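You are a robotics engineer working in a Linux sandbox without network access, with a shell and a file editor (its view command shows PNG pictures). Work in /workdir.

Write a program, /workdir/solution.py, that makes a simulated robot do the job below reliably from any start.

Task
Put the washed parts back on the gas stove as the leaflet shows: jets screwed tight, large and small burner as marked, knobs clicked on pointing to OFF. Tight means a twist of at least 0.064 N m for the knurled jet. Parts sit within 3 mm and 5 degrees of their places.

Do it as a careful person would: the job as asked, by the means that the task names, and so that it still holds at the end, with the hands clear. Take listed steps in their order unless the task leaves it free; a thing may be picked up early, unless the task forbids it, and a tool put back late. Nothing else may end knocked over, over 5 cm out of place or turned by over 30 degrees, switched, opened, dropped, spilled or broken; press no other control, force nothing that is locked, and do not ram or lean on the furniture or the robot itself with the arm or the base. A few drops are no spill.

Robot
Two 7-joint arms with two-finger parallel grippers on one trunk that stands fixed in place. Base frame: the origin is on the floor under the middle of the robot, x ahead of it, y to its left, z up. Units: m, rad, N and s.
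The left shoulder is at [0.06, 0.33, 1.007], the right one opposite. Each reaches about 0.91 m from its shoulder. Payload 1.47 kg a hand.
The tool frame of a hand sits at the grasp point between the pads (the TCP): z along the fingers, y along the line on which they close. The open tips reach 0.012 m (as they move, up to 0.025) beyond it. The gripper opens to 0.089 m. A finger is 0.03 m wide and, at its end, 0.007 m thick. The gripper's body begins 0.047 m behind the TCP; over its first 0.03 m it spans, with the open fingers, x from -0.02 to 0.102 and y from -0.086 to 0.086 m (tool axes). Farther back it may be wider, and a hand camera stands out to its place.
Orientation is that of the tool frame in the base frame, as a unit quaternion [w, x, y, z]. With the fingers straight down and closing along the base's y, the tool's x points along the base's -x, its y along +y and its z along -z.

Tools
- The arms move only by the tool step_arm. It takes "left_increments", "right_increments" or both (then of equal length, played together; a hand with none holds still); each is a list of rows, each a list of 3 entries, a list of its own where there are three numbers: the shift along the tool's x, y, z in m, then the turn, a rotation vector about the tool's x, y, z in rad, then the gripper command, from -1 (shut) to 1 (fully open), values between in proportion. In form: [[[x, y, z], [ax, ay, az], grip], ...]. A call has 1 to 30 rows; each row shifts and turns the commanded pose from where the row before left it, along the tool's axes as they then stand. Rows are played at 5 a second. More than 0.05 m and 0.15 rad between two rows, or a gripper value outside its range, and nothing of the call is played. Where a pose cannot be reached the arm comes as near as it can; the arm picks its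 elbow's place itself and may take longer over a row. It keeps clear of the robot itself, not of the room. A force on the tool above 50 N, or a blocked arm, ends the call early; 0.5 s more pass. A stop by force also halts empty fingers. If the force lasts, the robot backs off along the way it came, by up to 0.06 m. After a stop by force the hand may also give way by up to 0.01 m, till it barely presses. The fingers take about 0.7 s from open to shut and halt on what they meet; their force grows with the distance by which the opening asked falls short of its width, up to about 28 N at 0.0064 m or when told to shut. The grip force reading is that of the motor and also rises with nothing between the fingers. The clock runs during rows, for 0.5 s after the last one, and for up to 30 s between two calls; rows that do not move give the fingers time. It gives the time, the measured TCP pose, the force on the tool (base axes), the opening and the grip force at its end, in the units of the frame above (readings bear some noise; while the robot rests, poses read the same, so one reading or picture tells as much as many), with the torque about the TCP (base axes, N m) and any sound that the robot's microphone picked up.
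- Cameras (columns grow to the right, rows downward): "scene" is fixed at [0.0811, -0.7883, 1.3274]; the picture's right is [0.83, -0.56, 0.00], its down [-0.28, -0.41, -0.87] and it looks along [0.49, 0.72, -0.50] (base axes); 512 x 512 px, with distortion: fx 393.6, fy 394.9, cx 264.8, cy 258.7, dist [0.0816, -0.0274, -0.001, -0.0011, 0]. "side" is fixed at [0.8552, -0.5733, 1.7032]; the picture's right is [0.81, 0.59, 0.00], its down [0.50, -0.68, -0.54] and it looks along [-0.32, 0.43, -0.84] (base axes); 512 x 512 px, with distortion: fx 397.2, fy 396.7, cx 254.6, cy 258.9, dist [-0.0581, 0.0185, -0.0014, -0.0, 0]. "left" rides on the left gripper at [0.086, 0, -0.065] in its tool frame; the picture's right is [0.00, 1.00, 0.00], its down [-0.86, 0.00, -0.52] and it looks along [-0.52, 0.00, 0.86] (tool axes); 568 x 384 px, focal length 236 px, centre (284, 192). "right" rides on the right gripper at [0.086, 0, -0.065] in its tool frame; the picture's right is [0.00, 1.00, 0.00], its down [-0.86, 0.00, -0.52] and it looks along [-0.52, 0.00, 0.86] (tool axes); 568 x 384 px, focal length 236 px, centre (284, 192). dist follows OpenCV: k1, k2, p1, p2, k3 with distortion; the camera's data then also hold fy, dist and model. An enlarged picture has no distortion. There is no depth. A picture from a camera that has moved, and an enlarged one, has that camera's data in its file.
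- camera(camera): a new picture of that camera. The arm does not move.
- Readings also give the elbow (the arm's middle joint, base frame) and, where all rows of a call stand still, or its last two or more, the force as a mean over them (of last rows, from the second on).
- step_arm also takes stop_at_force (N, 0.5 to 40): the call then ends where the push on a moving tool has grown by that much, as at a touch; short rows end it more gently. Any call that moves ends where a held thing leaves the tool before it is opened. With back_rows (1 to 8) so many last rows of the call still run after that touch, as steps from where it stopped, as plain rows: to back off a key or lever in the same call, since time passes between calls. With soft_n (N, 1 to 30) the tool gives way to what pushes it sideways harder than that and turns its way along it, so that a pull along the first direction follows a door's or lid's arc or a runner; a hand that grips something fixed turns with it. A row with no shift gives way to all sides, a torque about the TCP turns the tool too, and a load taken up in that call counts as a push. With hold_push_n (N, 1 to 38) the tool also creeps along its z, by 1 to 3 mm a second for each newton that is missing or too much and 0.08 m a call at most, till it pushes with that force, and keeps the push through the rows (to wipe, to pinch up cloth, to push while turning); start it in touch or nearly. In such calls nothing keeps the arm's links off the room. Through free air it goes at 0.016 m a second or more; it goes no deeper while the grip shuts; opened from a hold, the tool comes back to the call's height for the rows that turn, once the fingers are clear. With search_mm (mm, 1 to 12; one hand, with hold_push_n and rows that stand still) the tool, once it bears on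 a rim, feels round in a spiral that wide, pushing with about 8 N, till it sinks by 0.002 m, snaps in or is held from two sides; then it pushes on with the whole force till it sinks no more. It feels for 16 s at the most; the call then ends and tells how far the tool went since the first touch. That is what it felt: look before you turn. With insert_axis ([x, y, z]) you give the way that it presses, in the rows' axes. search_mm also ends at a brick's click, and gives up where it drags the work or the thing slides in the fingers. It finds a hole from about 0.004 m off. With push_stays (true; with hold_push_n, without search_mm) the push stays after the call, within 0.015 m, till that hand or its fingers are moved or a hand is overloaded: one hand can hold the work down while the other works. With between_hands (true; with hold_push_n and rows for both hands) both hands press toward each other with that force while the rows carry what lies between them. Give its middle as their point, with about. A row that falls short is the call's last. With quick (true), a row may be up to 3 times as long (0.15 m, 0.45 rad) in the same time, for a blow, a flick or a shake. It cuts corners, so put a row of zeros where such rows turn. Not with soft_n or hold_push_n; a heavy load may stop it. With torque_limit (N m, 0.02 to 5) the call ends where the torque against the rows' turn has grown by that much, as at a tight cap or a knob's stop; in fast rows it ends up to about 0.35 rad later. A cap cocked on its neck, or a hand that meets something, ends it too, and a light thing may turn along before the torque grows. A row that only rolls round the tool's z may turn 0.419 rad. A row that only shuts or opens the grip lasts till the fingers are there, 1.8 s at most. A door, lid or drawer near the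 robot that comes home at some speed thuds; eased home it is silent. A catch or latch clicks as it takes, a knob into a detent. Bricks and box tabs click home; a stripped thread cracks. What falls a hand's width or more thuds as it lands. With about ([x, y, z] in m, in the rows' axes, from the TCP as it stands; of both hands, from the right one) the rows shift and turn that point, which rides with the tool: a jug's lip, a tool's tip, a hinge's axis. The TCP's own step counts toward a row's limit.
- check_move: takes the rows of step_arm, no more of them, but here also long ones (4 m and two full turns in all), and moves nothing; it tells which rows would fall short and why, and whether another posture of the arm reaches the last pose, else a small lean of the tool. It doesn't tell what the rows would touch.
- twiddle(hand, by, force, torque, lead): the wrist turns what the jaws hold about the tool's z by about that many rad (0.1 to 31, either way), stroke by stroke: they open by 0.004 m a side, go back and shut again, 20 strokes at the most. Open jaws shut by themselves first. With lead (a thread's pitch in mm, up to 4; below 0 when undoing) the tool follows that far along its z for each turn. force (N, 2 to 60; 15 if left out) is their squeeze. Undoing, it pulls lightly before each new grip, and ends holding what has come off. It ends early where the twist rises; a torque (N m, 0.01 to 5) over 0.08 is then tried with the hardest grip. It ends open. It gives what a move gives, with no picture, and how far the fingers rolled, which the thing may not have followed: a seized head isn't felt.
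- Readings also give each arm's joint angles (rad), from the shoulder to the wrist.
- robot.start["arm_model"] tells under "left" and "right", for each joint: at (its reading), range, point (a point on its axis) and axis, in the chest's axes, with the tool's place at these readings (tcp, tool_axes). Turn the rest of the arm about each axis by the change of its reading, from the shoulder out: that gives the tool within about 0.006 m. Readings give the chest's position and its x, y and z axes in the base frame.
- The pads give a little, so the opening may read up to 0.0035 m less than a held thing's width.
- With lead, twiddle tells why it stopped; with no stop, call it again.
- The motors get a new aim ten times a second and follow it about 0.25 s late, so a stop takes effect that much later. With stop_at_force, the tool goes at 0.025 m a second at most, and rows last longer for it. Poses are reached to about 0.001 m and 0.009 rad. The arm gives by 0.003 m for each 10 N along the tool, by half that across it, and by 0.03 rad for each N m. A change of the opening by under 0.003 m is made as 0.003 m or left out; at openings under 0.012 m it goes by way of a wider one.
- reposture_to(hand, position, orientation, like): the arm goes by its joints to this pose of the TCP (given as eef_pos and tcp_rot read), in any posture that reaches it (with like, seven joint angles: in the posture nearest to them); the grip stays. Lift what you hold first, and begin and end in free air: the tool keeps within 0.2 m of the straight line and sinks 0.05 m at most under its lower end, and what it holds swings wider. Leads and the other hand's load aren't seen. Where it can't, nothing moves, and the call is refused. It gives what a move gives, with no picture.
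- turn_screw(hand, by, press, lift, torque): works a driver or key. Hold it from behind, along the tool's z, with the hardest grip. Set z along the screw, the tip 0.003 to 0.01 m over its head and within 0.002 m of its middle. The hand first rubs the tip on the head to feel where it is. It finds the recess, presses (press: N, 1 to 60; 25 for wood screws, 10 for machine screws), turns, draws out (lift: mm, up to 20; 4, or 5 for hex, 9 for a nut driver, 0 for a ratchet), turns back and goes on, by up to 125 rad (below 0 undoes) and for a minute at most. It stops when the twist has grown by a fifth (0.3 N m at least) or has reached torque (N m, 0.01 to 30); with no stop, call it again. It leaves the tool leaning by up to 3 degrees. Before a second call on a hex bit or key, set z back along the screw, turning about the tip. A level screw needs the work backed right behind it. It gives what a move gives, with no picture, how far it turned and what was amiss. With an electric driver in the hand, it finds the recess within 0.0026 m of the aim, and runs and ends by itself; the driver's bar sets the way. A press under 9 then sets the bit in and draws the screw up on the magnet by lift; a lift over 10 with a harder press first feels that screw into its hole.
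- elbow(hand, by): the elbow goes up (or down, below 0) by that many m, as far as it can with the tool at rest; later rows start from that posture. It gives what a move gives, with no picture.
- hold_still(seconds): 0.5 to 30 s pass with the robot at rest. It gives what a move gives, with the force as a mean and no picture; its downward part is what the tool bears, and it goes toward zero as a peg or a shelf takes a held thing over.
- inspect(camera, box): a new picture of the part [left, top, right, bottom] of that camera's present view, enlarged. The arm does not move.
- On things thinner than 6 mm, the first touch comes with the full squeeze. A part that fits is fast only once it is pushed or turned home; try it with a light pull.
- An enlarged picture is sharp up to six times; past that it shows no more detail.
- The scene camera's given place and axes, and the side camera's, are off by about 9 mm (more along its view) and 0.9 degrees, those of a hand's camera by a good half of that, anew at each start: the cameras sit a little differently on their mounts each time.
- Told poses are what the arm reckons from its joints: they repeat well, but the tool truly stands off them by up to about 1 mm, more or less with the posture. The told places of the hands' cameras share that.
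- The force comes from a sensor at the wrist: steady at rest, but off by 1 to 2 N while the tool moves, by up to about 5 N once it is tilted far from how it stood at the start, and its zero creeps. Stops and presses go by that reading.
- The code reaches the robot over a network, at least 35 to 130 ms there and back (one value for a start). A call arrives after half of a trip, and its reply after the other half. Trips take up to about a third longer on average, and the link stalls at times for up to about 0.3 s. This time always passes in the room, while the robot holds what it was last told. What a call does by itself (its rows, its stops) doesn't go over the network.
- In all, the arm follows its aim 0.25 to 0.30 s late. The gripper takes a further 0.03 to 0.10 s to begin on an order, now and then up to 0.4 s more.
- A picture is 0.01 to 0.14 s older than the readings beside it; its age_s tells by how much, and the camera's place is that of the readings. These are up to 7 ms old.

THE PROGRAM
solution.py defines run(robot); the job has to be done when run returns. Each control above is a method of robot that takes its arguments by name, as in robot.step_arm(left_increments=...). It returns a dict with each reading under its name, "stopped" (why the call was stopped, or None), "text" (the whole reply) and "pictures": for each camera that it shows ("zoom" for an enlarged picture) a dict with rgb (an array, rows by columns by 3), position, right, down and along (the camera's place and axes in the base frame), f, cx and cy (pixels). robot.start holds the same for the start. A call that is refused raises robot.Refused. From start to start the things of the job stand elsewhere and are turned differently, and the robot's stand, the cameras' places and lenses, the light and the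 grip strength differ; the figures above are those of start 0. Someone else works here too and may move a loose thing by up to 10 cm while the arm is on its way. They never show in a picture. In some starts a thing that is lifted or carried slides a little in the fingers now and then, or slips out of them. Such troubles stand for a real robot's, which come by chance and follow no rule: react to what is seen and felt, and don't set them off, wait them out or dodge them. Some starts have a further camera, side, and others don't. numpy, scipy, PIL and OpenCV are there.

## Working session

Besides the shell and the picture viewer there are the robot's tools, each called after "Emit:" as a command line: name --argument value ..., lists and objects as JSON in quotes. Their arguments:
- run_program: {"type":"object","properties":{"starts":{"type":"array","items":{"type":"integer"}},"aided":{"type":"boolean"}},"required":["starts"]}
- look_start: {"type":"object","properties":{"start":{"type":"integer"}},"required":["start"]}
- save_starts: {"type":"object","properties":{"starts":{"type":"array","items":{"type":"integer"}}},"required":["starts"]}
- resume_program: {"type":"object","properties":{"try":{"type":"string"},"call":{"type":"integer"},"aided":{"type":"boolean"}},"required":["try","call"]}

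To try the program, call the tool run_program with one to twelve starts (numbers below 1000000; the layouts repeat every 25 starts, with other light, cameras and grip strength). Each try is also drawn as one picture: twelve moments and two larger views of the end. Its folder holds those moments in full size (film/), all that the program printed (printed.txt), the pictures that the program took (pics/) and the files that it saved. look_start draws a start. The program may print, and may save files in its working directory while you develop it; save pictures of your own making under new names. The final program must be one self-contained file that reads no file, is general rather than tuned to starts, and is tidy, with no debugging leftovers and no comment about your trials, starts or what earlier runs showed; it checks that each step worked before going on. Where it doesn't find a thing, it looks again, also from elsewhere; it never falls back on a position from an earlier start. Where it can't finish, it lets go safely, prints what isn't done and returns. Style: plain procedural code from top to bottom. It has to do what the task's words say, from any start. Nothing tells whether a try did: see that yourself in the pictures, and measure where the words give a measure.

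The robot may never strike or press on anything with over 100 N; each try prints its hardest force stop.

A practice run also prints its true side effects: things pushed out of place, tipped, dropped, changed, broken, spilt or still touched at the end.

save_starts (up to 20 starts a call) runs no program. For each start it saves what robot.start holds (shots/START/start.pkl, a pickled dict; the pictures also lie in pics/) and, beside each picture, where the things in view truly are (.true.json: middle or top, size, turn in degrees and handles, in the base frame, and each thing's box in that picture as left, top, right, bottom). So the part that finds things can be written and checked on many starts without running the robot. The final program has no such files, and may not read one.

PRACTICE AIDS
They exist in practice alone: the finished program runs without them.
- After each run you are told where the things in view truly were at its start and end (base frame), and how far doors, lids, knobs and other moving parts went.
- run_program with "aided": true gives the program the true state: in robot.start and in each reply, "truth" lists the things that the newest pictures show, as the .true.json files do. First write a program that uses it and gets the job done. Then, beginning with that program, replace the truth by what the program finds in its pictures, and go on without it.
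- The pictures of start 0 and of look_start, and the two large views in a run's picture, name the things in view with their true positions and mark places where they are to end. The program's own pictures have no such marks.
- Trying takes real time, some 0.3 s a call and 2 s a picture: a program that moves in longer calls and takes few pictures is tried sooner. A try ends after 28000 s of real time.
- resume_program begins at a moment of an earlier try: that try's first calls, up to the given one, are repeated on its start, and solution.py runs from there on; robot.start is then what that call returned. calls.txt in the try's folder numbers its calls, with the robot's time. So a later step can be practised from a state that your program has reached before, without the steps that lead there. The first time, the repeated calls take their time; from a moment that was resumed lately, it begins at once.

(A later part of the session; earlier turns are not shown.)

```bash
cd /workdir; ls; cat mk.sh; cat p1_head.py; cat p2_vision.py
```

```text
ba.py
ba2.py
body.py
col.py
dbg.py
det.py
dv.py
dv2.py
exp.py
idn.py
lib0.py
mk.sh
mont.py
mounts.pkl
p1_head.py
p2_vision.py
p3_motion.py
p4_find.py
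p5_scene.py
p6_plan.py
pics
ptest.py
rh.py
runs
shots
solution.py
start0
tr.py
v0.py
#!/bin/bash
# usage: mk.sh [extra.py]  (dev build)
cd /workdir && cat p1_head.py p2_vision.py p3_motion.py p4_find.py p5_scene.py p6_plan.py $(ls p7_*.py 2>/dev/null) dbg.py "$@" > solution.py && python -c "import ast;ast.parse(open('solution.py').read())"
"""Put the washed parts back on the two-burner gas stove, in the order of its leaflet."""
import functools
import itertools

import cv2
import numpy as np
from scipy.optimize import least_squares
from scipy.spatial.transform import Rotation

MM = 0.001
UP = np.array([0.0, 0.0, 1.0])
CELL = 2 * MM  # of the height map

# The robot.
FULL_OPENING = 0.0888
MAX_STRETCH = 0.638  # shoulder to wrist; the straight arm measures 0.649
MAX_TWIST = 160  # degrees between the camera's side of the hand and the way out from the shoulder
CAMERA_AT = np.array([0.086, 0.0, -0.065])  # tool frame
CAMERA_LOOKS = np.array([-0.5182, 0.0, 0.8553])
LOOK_DOWN = 31.2  # tilt of the tool at which its camera looks straight down

# Shapes in mm. A part's frame has its origin in the middle of its underside and z up its axis.
# "outline" is the cut (radius, height) of the turned body, "blocks" are (x0, x1, y0, y1, z0, z1).
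SHAPES = {
    "post": dict(outline=[(0, 0), (13, 0), (13, 13), (12, 14), (5.1, 14), (4.1, 13), (4.1, 3), (0, 3)]),
    "stem": dict(outline=[(0, 0), (3, 0), (3, 15.2), (2.2, 16), (0, 16)]),
    "jet": dict(outline=[(0, 0), (2.8, 0), (3.5, 0.7), (3.5, 5.5), (7.2, 5.5), (7.2, 16.4), (6.5, 17.5), (0.7, 17.5),
                         (0.7, 16), (0, 16)]),
    "dish": dict(outline=[(13.8, 0), (68, 0), (68, 13), (66.2, 13), (63.6, 4), (13.8, 3)]),
    "large base": dict(outline=[(13.7, 0), (18, 0), (18, 19), (29, 25), (29, 30), (23.4, 30), (23.4, 33), (22.4, 34),
                                (21.4, 34), (20.7, 30), (13.7, 30)]),
    "small base": dict(outline=[(13.7, 0), (18, 0), (18, 19), (22, 25), (22, 30), (16.4, 30), (16.4, 33), (15.4, 34),
                                (14.4, 34), (13.7, 30)]),
    "large ring": dict(outline=[(24.8, 0), (28.8, 0), (29, 10.2), (28.2, 11), (24.8, 11), (24.1, 10.2), (24.1, 0.7)]),
    "small ring": dict(outline=[(17.8, 0), (21.8, 0), (22, 10.2), (21.2, 11), (17.8, 11), (17.1, 10.2), (17.1, 0.7)]),
    "large cap": dict(outline=[(0, 0), (22.2, 0), (23.4, 1.2), (23.4, 5.7), (29.4, 5.7), (29.4, 10.4), (28.4, 11.6),
                               (0, 11.7)]),
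    "small cap": dict(outline=[(0, 0), (15.2, 0), (16.4, 1.2), (16.4, 5.7), (22.4, 5.7), (22.4, 10.4), (21.4, 11.6),
                               (0, 11.7)]),
    "support": dict(outline=[(69.2, 1), (75.8, 1), (75.8, 8), (69.2, 8)],
                    blocks=[(22, 76, -3.5, 3.5, 56, 64), (69.5, 76, -3.5, 3.5, 8, 64)], copies=4),
    "knob": dict(outline=[(4.2, 0), (18, 0), (18, 7), (17, 8), (0, 8), (0, 6), (3.3, 6), (3.3, 0.9)],
                 blocks=[(-17, 17, -5, 5, 8, 21.7), (4, 15, -2, 2, 21.7, 22)]),
}
# Where a part's colour is judged: radius and height as shares of its own.
SKINS = dict(jet=(0.4, 0.6), dish=(0.6, 0.3), base=(0.88, 0.88), ring=(0.91, 1.0), cap=(0.88, 1.0), support=(0.95, 0.12),
             knob=(0.7, 0.36))

# The stove, in its own frame: the origin lies on its top between the burners, x points to its back.
WORKTOP_GUESS = 0.74  # where the search for the stove begins; the height is then measured
TABLE, MAT = -0.068, -0.058
POSTS = [(0, 0.09, 0), (0, -0.09, 0)]
STEMS = [(-0.126, 0.046, 0), (-0.126, -0.046, 0)]
LABELS = [(-0.13, 0.13, 0), (-0.13, -0.13, 0)]
# Flat things round it as (x0, x1, y0, y1, top): mat, jet holder, gas inlet and the stove's body.
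SLABS = [(-0.244, 0.106, -0.485, 0.485, MAT), (-0.222, -0.196, -0.042, 0.042, MAT + 0.006),
         (0.08, 0.1, -0.16, -0.11, -0.015), (-0.159, 0.081, -0.19, 0.19, 0.0)]
LEAFLET = (0.125, 0.33)  # it stands behind this x, within this y to either side
STOPOVERS = [(-0.125, 0.165), (-0.125, -0.165), (-0.11, 0.12), (-0.11, -0.12), (-0.08, 0.0)]

STOCK = {"support": 2, "dish": 2, "large base": 1, "small base": 1, "large ring": 1, "small ring": 1, "large cap": 1,
         "small cap": 1, "knob": 2, "jet": 2}

# How each part is held (mm, degrees): the band of heights that the pads should cover, how low a finger may reach,
# the tilts of the tool against the part's axis, and where the pads sit (along the tool's x and y) if off the axis.
GRIPS = dict(
    jet=dict(band=(6, 16), lowest=4.2, tilts=(0, 10, 20, 30, -10, 86, 90, 176, 180, -176), width=15),
    dish=dict(band=(7, 13), lowest=5.5, tilts=(0,), width=5, off=[(0, 66), (0, -66)]),
    base=dict(band=(25, 30), lowest=10, tilts=(0, 10, 20, 30, 40, -10)),
    ring=dict(band=(2, 10), lowest=1.5, tilts=(0, 10, 17, 24, 30, -10)),
    cap=dict(band=(6, 10.5), lowest=1.5, tilts=(0, 10, 17, 24, 30, -10)),
    support=dict(band=(56, 64), lowest=44, tilts=(0, 10, 20, 30), width=7, off=[(-45, 0)]),
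    knob=dict(band=(16, 21.5), lowest=15.5, tilts=(0,), width=10),
)

# How each part sits on the stove (mm): the piece it goes on or round, the height of its underside over the stove's
# top, and how far above that place it first meets the piece.
SEATS = dict(jet=("post", 11.3, 3), dish=("post", 0, 26), base=("post", 3, 23), ring=("base", 33, 4), cap=("ring", 38.3, 6),
             support=("dish", -1, 52), knob=("stem", 3, 13))
# The edge score from which a fit counts as a sighting.
SURE = dict(jet=0.33, dish=0.5, base=0.45, ring=0.36, cap=0.45, support=0.35, knob=0.35)


# ---------------------------------------------------------------- geometry

def turn(vector):
    return Rotation.from_rotvec(vector).as_matrix()


def unit(v):
    return v / np.maximum(np.linalg.norm(v, axis=-1, keepdims=True), 1e-12)


def swing(a, b):
    """The shortest rotation that takes direction a to direction b."""
    axis = np.cross(a, b)
    if np.linalg.norm(axis) < 1e-9:
        return np.eye(3) if a @ b > 0 else turn(np.pi * unit(np.cross(a, [0.6, 0.8, 0.1])))
    return turn(unit(axis) * np.arctan2(np.linalg.norm(axis), a @ b))


def lean(rot):
    """Angle in degrees between a part's axis and the vertical."""
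    return np.degrees(np.arccos(np.clip(rot[2, 2], -1, 1)))


def tip_reach(opening):
    """How far the finger tips reach beyond the TCP at this opening."""
    return np.sqrt(0.055 ** 2 - (opening / 2 - 0.009) ** 2) - 0.030


def lattice(low, high, step):
    """Points that fill a box, its faces included."""
    ticks = [np.linspace(a, b, int(np.ceil(abs(b - a) / step - 1e-6)) + 1) for a, b in zip(low, high)]
    return np.stack(np.meshgrid(*ticks), axis=-1).reshape(-1, 3)


def make_model(shape):
    """Edge points with their tangents, and a look-up table of the solid, for one shape."""
    outline = np.array(shape["outline"], float) * MM
    radius, height = outline.max(axis=0)
    points, tangents, blocks, cloud = [], [], [], []
    for first, second in zip(outline, np.roll(outline, 1, axis=0)):
        for r, h in np.linspace(first, second, int(np.linalg.norm(first - second) / (3 * MM)) + 1, endpoint=False):
            a = np.linspace(0, 2 * np.pi, int(r / (0.5 * MM)) + 12, endpoint=False)
            cloud.append(np.c_[r * np.cos(a), r * np.sin(a), np.full(len(a), h)])
    for r, h in outline[outline[:, 0] > 0]:
        a = np.linspace(0, 2 * np.pi, int(np.clip(90 * np.sqrt(r / radius), 16, 90)), endpoint=False)
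        points.append(np.c_[r * np.cos(a), r * np.sin(a), np.full(len(a), h)])
        tangents.append(np.c_[-np.sin(a), np.cos(a), np.zeros(len(a))])
    copies = shape.get("copies", 1)
    for block in np.array(shape.get("blocks", []), float).reshape(-1, 3, 2) * MM:
        height = max(height, block[2, 1])
        for k in range(copies):
            spin = turn(UP * 2 * np.pi * k / copies)
            low, high = np.sort(spin @ block, axis=1).T
            blocks.append((low, high))
            cloud.append(lattice(low, high, 3 * MM))
            for axis in range(3):
                count = int((high - low)[axis] / (radius / 12))
                for corner in range(4 * (count > 1)):
                    edge = np.tile(low, (count, 1))
                    edge[:, axis] += (high - low)[axis] * (np.arange(count) + 0.5) / count
                    for other, upper in (((axis + 1) % 3, corner & 1), ((axis + 2) % 3, corner & 2)):
                        if upper:
                            edge[:, other] = high[other]
                    points.append(edge)
                    tangents.append(np.tile(np.eye(3)[axis], (count, 1)))
    solid = np.zeros((int(height / 1e-4) + 6, int(radius / 1e-4) + 6), np.uint8)
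    cv2.fillPoly(solid, [np.round(outline / 1e-4).astype(np.int32) + [0, 1]], 1)
    walls = [(a, b) for a, b in zip(outline, outline[1:]) if b[1] - a[1] > 3 * MM and abs(a[0] - b[0]) < MM]
    return dict(points=np.vstack(points), tangents=np.vstack(tangents), blocks=blocks, walls=walls,
                cloud=np.vstack(cloud), solid=cv2.erode(solid, np.ones((5, 5))) > 0, radius=radius, height=height)


MODELS = {kind: make_model(shape) for kind, shape in SHAPES.items()}


def middle(part):
    return part["pos"] + part["rot"][:, 2] * MODELS[part["kind"]]["height"] / 2


def blocked(points, eye, low, high):
    """Which of the lines from the points to the eye pass through the box."""
    ray = eye - points + 1e-12
    a, b = (low - points) / ray, (high - points) / ray
    return np.maximum(np.minimum(a, b).max(axis=1), 0) < np.minimum(np.maximum(a, b).min(axis=1), 1)


def visible_edges(part, view):
    """The part's edge points and tangents (base frame) that neither the part nor the fingers hide."""
    model = MODELS[part["kind"]]
    eye = (view["eye"] - part["pos"]) @ part["rot"]
    points, tangents = [model["points"]], [model["tangents"]]
    bearing, distance = np.arctan2(eye[1], eye[0]), np.hypot(eye[0], eye[1])
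    for (r, h0), (_, h1) in model["walls"]:
        if distance > r + 0.15 * abs(eye[2]):
            h = np.linspace(h0, h1, 2 + int(10 * (h1 - h0) / model["radius"] * distance / np.linalg.norm(eye)))[1:-1]
            for a in bearing + np.arccos(r / distance) * np.array([-1, 1]):
                points.append(np.c_[np.full(len(h), r * np.cos(a)), np.full(len(h), r * np.sin(a)), h])
                tangents.append(np.tile(UP, (len(h), 1)))
    points, tangents = np.vstack(points), np.vstack(tangents)
    depth = min(2 * model["radius"] + model["height"], 1.2 * model["height"] / max(abs(unit(eye)[2]), 0.05))
    ray = points[:, None] + unit(eye - points)[:, None] * (depth * np.linspace(0.1, 1, 36) ** 2)[:, None]
    rows, cols = model["solid"].shape
    seen = ~model["solid"][np.clip(ray[..., 2] / 1e-4 + 1, 0, rows - 1).astype(int),
                           np.minimum(np.hypot(ray[..., 0], ray[..., 1]) / 1e-4, cols - 1).astype(int)].any(axis=1)
    points, tangents = points[seen], tangents[seen]
    for low, high in model["blocks"]:
        seen = ~blocked(points, eye, low + 1e-4, high - 1e-4)
        points, tangents = points[seen], tangents[seen]
    points, tangents = part["pos"] + points @ part["rot"].T, tangents @ part["rot"].T
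    tcp, rot = view["tool"]
    local, eye = (points - tcp) @ rot, (view["eye"] - tcp) @ rot
    half, tip = view["opening"] / 2, tip_reach(view["opening"])
    seen = np.ones(len(points), bool)
    for side in (-1, 1):
        for outer, end in ((0.008, tip), (0.016, tip - 0.007), (0.045, tip - 0.04)):
            y0, y1 = sorted((side * half, side * (half + outer)))
            seen &= ~blocked(local, eye, np.array([-0.016, y0, -0.08]), np.array([0.016, y1, end]))
    return points[seen], tangents[seen]


# ---------------------------------------------------------------- pictures

def mounted(picture, mount):
    """The camera's true place and axes, given how it sits off its told mount (shift, turn)."""
    axes = Rotation.from_matrix(np.array([picture["right"], picture["down"], picture["along"]])).as_matrix()
    return np.asarray(picture["position"]) + mount[:3] @ axes, turn(mount[3:]) @ axes


def project(view, points):
    d = (points - view["eye"]) @ view["axes"].T
    return d[..., :2] / np.maximum(d[..., 2:], 1e-3) * view["f"] + view["centre"]


def on_level(view, pixels, z):
    """Where the sight lines through the pixels meet the level z."""
    d = (np.asarray(pixels, float) - view["centre"]) / view["f"]
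    ray = d @ view["axes"][:2] + view["axes"][2]
    return view["eye"] + ray * (z - view["eye"][2]) / np.minimum(ray[..., 2:], -1e-3)


def colours(view, points):
    """The picture's colours at the points; nan for those outside it."""
    pixels = project(view, points).reshape(-1, 1, 2).astype(np.float32)
    found = cv2.remap(view["smooth"], pixels, None, cv2.INTER_LINEAR, borderValue=[np.nan] * 3)
    return found.reshape(points.shape)


def make_view(picture, mount, tool, opening):
    """A picture with its camera and its edge points, found to a fraction of a pixel."""
    smooth = cv2.GaussianBlur(picture["rgb"].astype(np.float32), (0, 0), 0.9)
    gx, gy = cv2.Sobel(smooth, cv2.CV_32F, 1, 0) / 8, cv2.Sobel(smooth, cv2.CV_32F, 0, 1) / 8
    a, b = (gx * gx - gy * gy).sum(axis=2), 2 * (gx * gy).sum(axis=2)
    a, b = cv2.GaussianBlur(a, (0, 0), 0.6), cv2.GaussianBlur(b, (0, 0), 0.6)
    size, angle = np.sqrt(np.hypot(a, b)), np.arctan2(b, a) / 2
    normal = np.dstack([np.cos(angle), np.sin(angle)])
    grid = np.dstack(np.meshgrid(*(np.arange(n, dtype=np.float32) for n in size.shape[::-1])))
    ahead, behind = (cv2.remap(size, grid + s * normal, None, cv2.INTER_LINEAR) for s in (1, -1))
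    noise = max(float(np.median(size)), 0.5)
    ridge = (size >= ahead) & (size > behind) & (size > 2 * noise)
    ridge[:2] = ridge[-2:] = ridge[:, :2] = ridge[:, -2:] = False
    size, ahead, behind, normal = size[ridge], ahead[ridge], behind[ridge], normal[ridge]
    spots = grid[ridge] + normal * (0.5 * (behind - ahead) / (ahead + behind - 2 * size))[:, None]
    index = np.zeros(ridge.shape, np.float32)
    index[ridge] = 1 + np.arange(len(spots))
    index = np.where(ridge, index, cv2.dilate(index, np.ones((2, 2)))).astype(int)
    eye, axes = mounted(picture, mount)
    return dict(picture=picture, smooth=smooth, eye=eye, axes=axes, f=picture["f"], tool=tool, opening=opening,
                centre=np.array([picture["cx"], picture["cy"]]) - 0.5, index=index,
                spots=np.vstack([[0, 0], spots]), normals=np.vstack([[1, 0], normal]),
                weights=np.r_[0, 1 - (2 * noise / size) ** 1.2])


def match_edges(view, points, tangents, spread):
    """For each model edge point: how far along its normal the picture's edges lie, and how sure that is."""
    pixels = project(view, points)
    rows, cols = view["index"].shape
    inside = (pixels > 3).all(axis=1) & (pixels < [cols - 4, rows - 4]).all(axis=1)
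    points, tangents, pixels = points[inside], tangents[inside], pixels[inside]
    along = unit(project(view, points + 1e-4 * tangents) - pixels)
    normal = np.c_[-along[:, 1], along[:, 0]]
    local = (points - view["eye"]) @ view["axes"].T
    scale = view["f"] / local[:, 2]
    sigma = max(spread * view["f"] / np.linalg.norm(local.sum(axis=0) / max(len(local), 1) + 1e-3), 0.8)
    steps = np.arange(-np.ceil(2.3 * sigma), np.ceil(2.3 * sigma) + 1)
    probe = np.rint(pixels[:, None] + normal[:, None] * steps[:, None]).astype(int)
    hit = view["index"][np.clip(probe[..., 1], 0, rows - 1), np.clip(probe[..., 0], 0, cols - 1)]
    i, j = np.nonzero(hit)
    hit = hit[i, j]
    gap = ((view["spots"][hit] - pixels[i]) * normal[i]).sum(axis=1)
    agree = (view["normals"][hit] * normal[i]).sum(axis=1) ** 2
    weight = view["weights"][hit] * agree ** 12 * np.exp(-0.5 * (gap / sigma) ** 2)
    total = np.bincount(i, weight, len(points))
    best = np.zeros(len(points))
    np.maximum.at(best, i, weight)
    offset = np.bincount(i, weight * gap, len(points)) / (total + 1e-9)
    slope = np.c_[normal, -(normal * local[:, :2]).sum(axis=1) / local[:, 2]] @ view["axes"]
    return points, slope, offset / scale, best, scale / sigma


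def edge_score(part, views):
    """Share (0 to 1) of the part's visible edges that the pictures show where they should be."""
    found = [match_edges(view, *visible_edges(part, view), 0.2 * MM)[3] for view in views]
    found = np.concatenate(found)
    return found.sum() / max(len(found), 40)


def settle(part, views, spread, slack, frame=np.eye(3)):
    """Slide a part's model onto the edges in the pictures, from about `spread` away.

    slack holds how far it may well be off along and about the frame's x, y and z."""
    part = dict(part)
    both = np.kron(np.eye(2), frame)
    firmness = both / np.maximum(np.array(slack, float), 1e-6) ** 2 @ both.T
    moved = np.zeros(6)
    while True:
        edges = [visible_edges(part, view) for view in views]
        for _ in range(3):
            centre = middle(part)
            lhs, rhs = firmness, -firmness @ moved
            for view, (points, tangents) in zip(views, edges):
                points, slope, offset, sure, sharpness = match_edges(view, points, tangents, spread)
                jacobian = np.c_[slope, np.cross(points - centre, slope)]
                weighted = jacobian * (0.3 * sure * sharpness ** 2)[:, None]
                lhs, rhs = lhs + weighted.T @ jacobian, rhs + weighted.T @ offset
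            step = 1.3 * np.linalg.solve(lhs + 0.3 * firmness, rhs)
            moved += step
            spin = turn(step[3:])
            part.update(pos=centre + step[:3] + spin @ (part["pos"] - centre), rot=spin @ part["rot"])
            edges = [(centre + step[:3] + (p - centre) @ spin.T, t @ spin.T) for p, t in edges]
        if spread < 0.16 * MM:
            part["score"] = edge_score(part, views)
            return part
        spread *= 0.55


def fit(guesses, views, spread, slack, frame=np.eye(3)):
    """The best fit from several guesses, polished by small shakes out of near misses."""
    best = max((settle(guess, views, spread, slack, frame) for guess in guesses), key=lambda p: p["score"])
    axes = views[-1]["axes"]
    for shift in np.vstack([axes[:2], -axes[:2], 3 * axes[2], -3 * axes[2]]) * 0.8 * MM:
        shift = frame @ (shift @ frame * (np.array(slack[:3]) > 0.5 * MM))
        other = settle(dict(best, pos=best["pos"] + shift), views, 0.4 * MM, slack, frame)
        if other["score"] > best["score"]:
            best = other
    return best


def edge_maps(view, cell):
    """Coarse maps of where the picture has edges, one map for each of twelve directions."""
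    store = view.setdefault("maps", {})
    if cell not in store:
        rows, cols = view["index"].shape
        maps = np.zeros((12, rows // cell + 1, cols // cell + 1), np.float32)
        u, v = np.clip((view["spots"] + 0.5) // cell, 0, None).astype(int).T
        angle = np.arctan2(view["normals"][:, 1], view["normals"][:, 0])
        for k in range(12):
            np.maximum.at(maps[k], (v, u), view["weights"] * np.cos(angle - k * np.pi / 12) ** 24)
            maps[k] = 0.75 * cv2.dilate(maps[k], np.ones((3, 3))) + 0.25 * cv2.dilate(maps[k], np.ones((2, 2)))
        store[cell] = maps
    return store[cell]


def sightings(guess, view, radius, count=1, level=True):
    """The best places, within the radius, to which the guess can be shifted to fit the picture's edges.

    With level it keeps its height; without, it keeps its distance from the camera."""
    centre = middle(guess)
    depth = (centre - view["eye"]) @ view["axes"][2]
    points, tangents = visible_edges(guess, view)
    if len(points) < 20 or depth < 0.03:
        return []
    points, tangents = points[::1 + len(points) // 220], tangents[::1 + len(points) // 220]
    cell = max(1, int(round(0.7 * MM * view["f"] / depth)))
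    maps = edge_maps(view, cell)
    pixels = project(view, points)
    along = project(view, points + 1e-4 * tangents) - pixels
    bins = np.rint(np.arctan2(along[:, 0], -along[:, 1]) * 12 / np.pi).astype(int) % 12
    home = project(view, centre)
    offsets = np.rint((pixels - home) / cell).astype(int)
    span = radius * view["f"] / depth
    u0, v0 = np.maximum((home - span) // cell, 0).astype(int)
    u1, v1 = np.minimum((home + span) // cell + 1, maps.shape[:0:-1]).astype(int)
    pad = np.abs(offsets).max()
    if u1 <= u0 or v1 <= v0 or pad > 600:
        return []
    maps = np.pad(maps, ((0, 0), (pad, pad), (pad, pad)))
    votes = np.zeros((v1 - v0, u1 - u0), np.float32)
    for k, (du, dv) in zip(bins, offsets + pad):
        votes += maps[k, v0 + dv:v1 + dv, u0 + du:u1 + du]
    votes = cv2.GaussianBlur(votes, (0, 0), 0.7) / len(bins)
    found = []
    for _ in range(count):
        _, score, _, (u, v) = cv2.minMaxLoc(votes)
        cv2.circle(votes, (u, v), 5, 0, -1)
        pixel = (np.array([u + u0, v + v0]) + 0.5) * cell - 0.5
        if level:
            shift = on_level(view, pixel, centre[2]) - centre
        else:
            shift = (pixel - home) / view["f"] * depth @ view["axes"][:2]
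        found.append(dict(guess, pos=guess["pos"] + shift, score=score))
    return found
```

```bash
cd /workdir; cat p3_motion.py; cat p4_find.py
```

```text
# ---------------------------------------------------------------- arm motion

class Trouble(Exception):
    """A step did not work out."""


def tool_rot(heading, tilt):
    """Fingers down with the camera's side toward the heading, then the tips swung that way by the tilt (degrees)."""
    return turn(UP * np.radians(heading)) @ np.diag([1.0, -1.0, -1.0]) @ turn([0, np.radians(tilt), 0])


def heading_of(rot):
    return np.degrees(np.arctan2(rot[0, 1], -rot[1, 1]))


def wrapped(angle):
    return (angle + 180) % 360 - 180


def outward(hand, point):
    """The heading from the hand's shoulder to a point."""
    return np.degrees(np.arctan2(point[1] - hand["shoulder"][1], point[0] - hand["shoulder"][0]))


def dot(a, b):
    return (a * b).sum(axis=-1, keepdims=True)


def posture(hand, pos, rot):
    """For tool poses: the distance from shoulder to wrist, and the wrist's swivel, bend and twist in degrees."""
    z = rot[..., 2]
    flange = pos - 0.2467 * z - hand["shoulder"]
    forearm = flange
    stretch = np.linalg.norm(flange - 0.076 * unit(flange - dot(flange, z) * z), axis=-1)
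    for _ in range(3):
        ahead = unit(forearm - dot(forearm, z) * z)
        wrist = flange - 0.076 * ahead
        span = np.linalg.norm(wrist, axis=-1, keepdims=True)
        dip = np.arccos(np.clip((0.0347 + span ** 2) / (0.7024 * span), -1, 1)) + 0.2225
        dip -= np.arcsin(wrist[..., 2:] / span)
        out = unit(wrist * [1, 1, 0])
        forearm, under = out * np.cos(dip) - UP * np.sin(dip), -out * np.sin(dip) - UP * np.cos(dip)
    swivel = np.arctan2(dot(z, np.cross(UP, out)), dot(z, under))
    bend = np.arccos(np.clip(dot(z, forearm), -1, 1))
    twist = np.arctan2(dot(ahead, rot[..., 1]), dot(ahead, rot[..., 0]))
    return (stretch, *np.degrees([swivel, bend, twist])[..., 0])


def strain(hand, pos, rot):
    """How awkward tool poses are for the arm: about 0 when easy, infinite when out of its reach."""
    stretch, swivel, bend, twist = posture(hand, pos, rot)
    cost = (np.maximum(stretch - 0.6, 0) / 0.06) ** 2 + (np.maximum(35 - bend, 0) / 20) ** 2
    cost += (twist / 150) ** 2 + (swivel / 130) ** 2
    within = (stretch > 0.24) & (stretch < MAX_STRETCH) & (bend > 15) & (abs(swivel) < 125) & (abs(twist) < MAX_TWIST)
    return np.where(within, cost, np.inf)


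def within_reach(hand, pos, rot):
    """The position, drawn in toward the shoulder if the arm would fall short of it."""
    inward = unit((hand["shoulder"] - pos) * [1, 1, 0])
    for _ in range(100):
        if posture(hand, pos, rot)[0] < MAX_STRETCH + 0.003:
            break
        pos = pos + 3 * MM * inward
    return pos


def read(hand, reply):
    """Take over the readings of a reply."""
    name = hand["name"]
    w, x, y, z = reply[name + "_tcp_rot"]
    hand.update(at=np.array(reply[name + "_eef_pos"], float), axes=Rotation.from_quat([x, y, z, w]).as_matrix(),
                opening=reply[name + "_width"], force=np.array(reply[name + "_wrist_force"], float),
                torque=np.array(reply[name + "_wrist_torque"], float), joints=reply[name + "_joint angles"],
                reply=reply)


def resync(hand, share=1.0):
    """Draw the pose that the hand is believed to be told toward the one that it reads."""
    error = Rotation.from_matrix(hand["axes"] @ hand["rot"].T).as_rotvec()
    hand["pos"] = hand["pos"] + share * (hand["at"] - hand["pos"])
    hand["rot"] = turn(share * error) @ hand["rot"]


def grip_for(opening):
    return float(np.clip(2 * opening / FULL_OPENING - 1, -1, 1))


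def play(hand, poses, **options):
    """Take the hand through closely spaced poses. Returns False if it was stopped or fell short."""
    for first in range(0, len(poses), 30):
        rows, start = [], hand["pos"]
        for pos, rot in poses[first:first + 30]:
            rows.append([(hand["rot"].T @ (pos - hand["pos"])).tolist(),
                         Rotation.from_matrix(hand["rot"].T @ rot).as_rotvec().tolist(), hand["grip"]])
            hand["pos"], hand["rot"] = np.array(pos, float), rot
        reply = hand["robot"].step_arm(**{hand["name"] + "_increments": rows}, **options)
        read(hand, reply)
        trace(hand, "play", len(rows), options)
        if reply["stopped"] or "out of reach" in reply["text"]:
            way = unit(hand["pos"] - start)
            on_line = start + way * ((hand["at"] - start) @ way)
            told = hand["rot"]
            resync(hand)
            if "stop_at_force" in options and np.linalg.norm(on_line - hand["at"]) < 3 * MM:
                hand["pos"], hand["rot"] = on_line, told
            return False
    return True


def line(hand, pos, rot=None, step=0.04, start=None):
    """Poses along a straight line; the wrist turns the way that keeps clear of its stop."""
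    pos0, rot0 = start or (hand["pos"], hand["rot"])
    rot = rot0 if rot is None else rot
    twist0 = wrapped(heading_of(rot0) - outward(hand, pos0))
    if np.allclose(rot0, hand["rot"]):
        twist0 += 360 * np.round((hand["side"] * np.degrees(hand["joints"][6]) - twist0) / 360)
    sweep = outward(hand, pos) + wrapped(heading_of(rot) - outward(hand, pos)) - outward(hand, pos0) - twist0
    spin = UP * np.radians(0 if rot is rot0 else sweep)
    rest = Rotation.from_matrix((turn(spin) @ rot0).T @ rot).as_rotvec()
    count = int(max(np.linalg.norm(pos - pos0) / step, (np.linalg.norm(spin) + np.linalg.norm(rest)) / 0.145)) + 1
    return [(pos0 + (pos - pos0) * t, turn(spin * t) @ rot0 @ turn(rest * t)) for t in np.arange(1, count + 1) / count]


def move(hand, *stations, step=0.04):
    """Move through free air by way of (position, rotation) stations, and come to rest."""
    poses = []
    for pos, rot in stations:
        poses += line(hand, np.array(pos, float), rot, step, poses[-1] if poses else None)
        poses.append(poses[-1])
    if not play(hand, poses + poses[-1:] * 2):
        raise Trouble("the %s arm was stopped on its way" % hand["name"])
    if np.linalg.norm(hand["at"] - hand["pos"]) > 1.5 * MM:
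        resync(hand, 0.5)


def feel(hand, pos, force, step):
    """Move in a straight line until something pushes back. Returns whether it got there."""
    return play(hand, line(hand, np.array(pos, float), step=step), stop_at_force=force)


def set_jaws(hand, opening):
    """Open the jaws that wide, or with 0 shut them on what lies between."""
    hand["grip"] = grip_for(opening)
    play(hand, [(hand["pos"], hand["rot"])] * 2)


def photograph(hand, point, radius):
    """An enlarged view of what lies within the radius of a point, through the hand's camera."""
    rot = hand["axes"]
    told = dict(position=hand["at"] + rot @ CAMERA_AT, right=rot[:, 1], along=rot @ CAMERA_LOOKS,
                down=np.cross(rot @ CAMERA_LOOKS, rot[:, 1]))
    eye, axes = mounted(told, hand["mount"])
    local = axes @ (point - eye)
    rows, cols = hand["lens"]["rgb"].shape[:2]
    scale = hand["lens"]["f"] / max(local[2], 0.03)
    half = np.clip(radius * scale * np.linalg.norm(local) / max(local[2], 0.03), rows / 12, rows / 2)
    half = np.array([half * cols / rows, half])
    centre = np.clip(local[:2] * scale + [hand["lens"]["cx"], hand["lens"]["cy"]], half, [cols, rows] - half)
    box = np.clip(np.rint(np.r_[centre - half, centre + half]), 0, [cols, rows, cols, rows])
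    picture = hand["robot"].inspect(camera=hand["name"], box=[int(n) for n in box])["pictures"]["zoom"]
    return make_view(picture, hand["mount"], (hand["at"], rot), hand["opening"])


def aimed(point, rot, distance):
    """The TCP position at which the hand's camera looks at the point from that distance."""
    return point - rot @ (CAMERA_AT + CAMERA_LOOKS * distance)


def make_hand(robot, name):
    start = robot.start
    shoulder = np.array(start["chest position"]) + start["arm_model"][name]["point"][1]
    hand = dict(robot=robot, name=name, side=1 if name == "left" else -1, shoulder=shoulder, grip=1.0,
                mount=np.zeros(6), lens=start["pictures"][name], holds=None)
    read(hand, start)
    hand.update(pos=hand["at"], rot=hand["axes"])
    return hand


# ---------------------------------------------------------------- recognising parts

def family(kind):
    return kind.split()[-1]


def placed(part, points):
    """Points given in the part's frame, in the base frame."""
    return part["pos"] + np.asarray(points) @ part["rot"].T


def apart(a, b):
    """Horizontal distance between two points."""
    return np.linalg.norm((a - b)[:2])


def lowest(part):
    return placed(part, MODELS[part["kind"]]["points"])[:, 2].min()


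def resting(kind, spot, rot):
    """A part turned that way with its middle over the spot and its lowest point on the spot's level."""
    part = dict(kind=kind, pos=np.zeros(3), rot=rot)
    return dict(part, pos=spot - np.r_[middle(part)[:2], lowest(part)])


def circle(part, radius, height):
    """Points round the part's axis; radius and height are shares of the part's own."""
    model, a = MODELS[part["kind"]], np.linspace(0, 2 * np.pi, 24, endpoint=False)
    return placed(part, np.c_[np.cos(a), np.sin(a), np.ones(24)]
                  * [radius * model["radius"], radius * model["radius"], height * model["height"]])


def yellowness(rgb):
    return rgb @ [-0.55, 1.0, -0.45] / (rgb.mean(axis=-1) + 10)


def merit(part, view):
    """The fit's edge score, cut down where the colours are not those of such a part."""
    name = family(part["kind"])
    skin = colours(view, circle(part, *SKINS[name]))
    skin = skin[~np.isnan(skin[:, 0])]
    if len(skin) < 12:
        return 0.0
    brass = np.percentile(yellowness(skin), 65) - np.median(yellowness(view["smooth"][::8, ::8]))
    fits = (brass > 0.04) == (name in ("jet", "ring"))
    if name == "cap":
        inner, outer = (colours(view, circle(part, radius, 1.0)) + 10 for radius in (0.35, 0.8))
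        fits = fits and np.median(np.abs(np.log(np.nan_to_num(inner / outer, nan=1.0)))) < 0.25
    return part["score"] * (1.0 if fits else 0.3)


def with_pointer(knob, view):
    """The knob with its frame turned so that the white mark lies on its x."""
    mark = np.c_[np.linspace(6, 13, 8), np.zeros(8), np.full(8, 22)] * MM
    flip = turn(UP * np.pi)
    this, other = (np.nanmean(colours(view, placed(knob, points))) for points in (mark, mark @ flip))
    return knob if this >= other else dict(knob, rot=knob["rot"] @ flip)


def poses_of(kind, spot, fine):
    """Ways in which a part may lie at a spot: few for a first search, more for a fine one."""
    if kind == "jet":
        rots = [np.eye(3), turn([np.pi, 0, 0])]
        rots += [turn(UP * np.radians(a)) @ turn([0, np.pi / 2, 0]) for a in range(0, 360, 20 if fine else 45)]
    else:
        yaws = dict(support=range(0, 90, 6 if fine else 15), knob=range(0, 180, 15 if fine else 45)).get(kind, [0])
        tilts = [np.eye(3)]
        if family(kind) in ("knob", "ring", "cap"):
            tilts += [turn(np.radians([25 * np.cos(a), 25 * np.sin(a), 0])) for a in np.arange(4) * np.pi / 2]
        rots = [tilt @ turn(UP * np.radians(yaw)) for tilt in tilts for yaw in yaws]
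    return [resting(kind, spot, rot) for rot in rots]


def likely_spots(kind, view, spot, radius, count):
    """Where, within the radius of a spot and on its level, a wide view seems to show such a part."""
    if kind == "jet":
        brass = yellowness(view["smooth"])
        _, _, stats, centres = cv2.connectedComponentsWithStats((brass > np.median(brass) + 0.06).astype(np.uint8))
        sizes = stats[:, 2:4].max(axis=1) * (view["eye"][2] - spot[2]) / view["f"]
        return [np.r_[on_level(view, centre, spot[2] + 0.008)[:2], spot[2]]
                for centre, size in zip(centres, sizes) if 0.008 < size < 0.03]
    spots = []
    found = [part for guess in poses_of(kind, spot, False) for part in sightings(guess, view, radius, count)]
    for part in sorted(found, key=lambda p: -merit(p, view)):
        if merit(part, view) > 0.25 and all(apart(middle(part), s) > MODELS[kind]["radius"] for s in spots):
            spots.append(np.r_[middle(part)[:2], spot[2]])
    return spots[:count]


def identify(kind, view, spot, radius):
    """The best fit of such a part to a close view, in any pose within the radius of the spot; its score tells how good."""
    guesses = [part for guess in poses_of(kind, spot, True) for part in sightings(guess, view, radius)]
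    guesses = sorted(guesses, key=lambda p: -merit(p, view))[:6]
    if not guesses:
        return dict(resting(kind, spot, np.eye(3)), score=0.0)
    part = fit(guesses, [view], MM, [3 * MM, 3 * MM, 6 * MM, 0.15, 0.15, 0.15])
    part["score"] = merit(part, view)
    return with_pointer(part, view) if kind == "knob" else part


def refit(part, views, radius, slack, frame=np.eye(3)):
    """A part whose pose is roughly known, fitted anew."""
    guesses = [part] + sightings(part, views[-1], radius, 2, level=False)
    return fit(guesses, views, 0.8 * MM, slack, frame)
```

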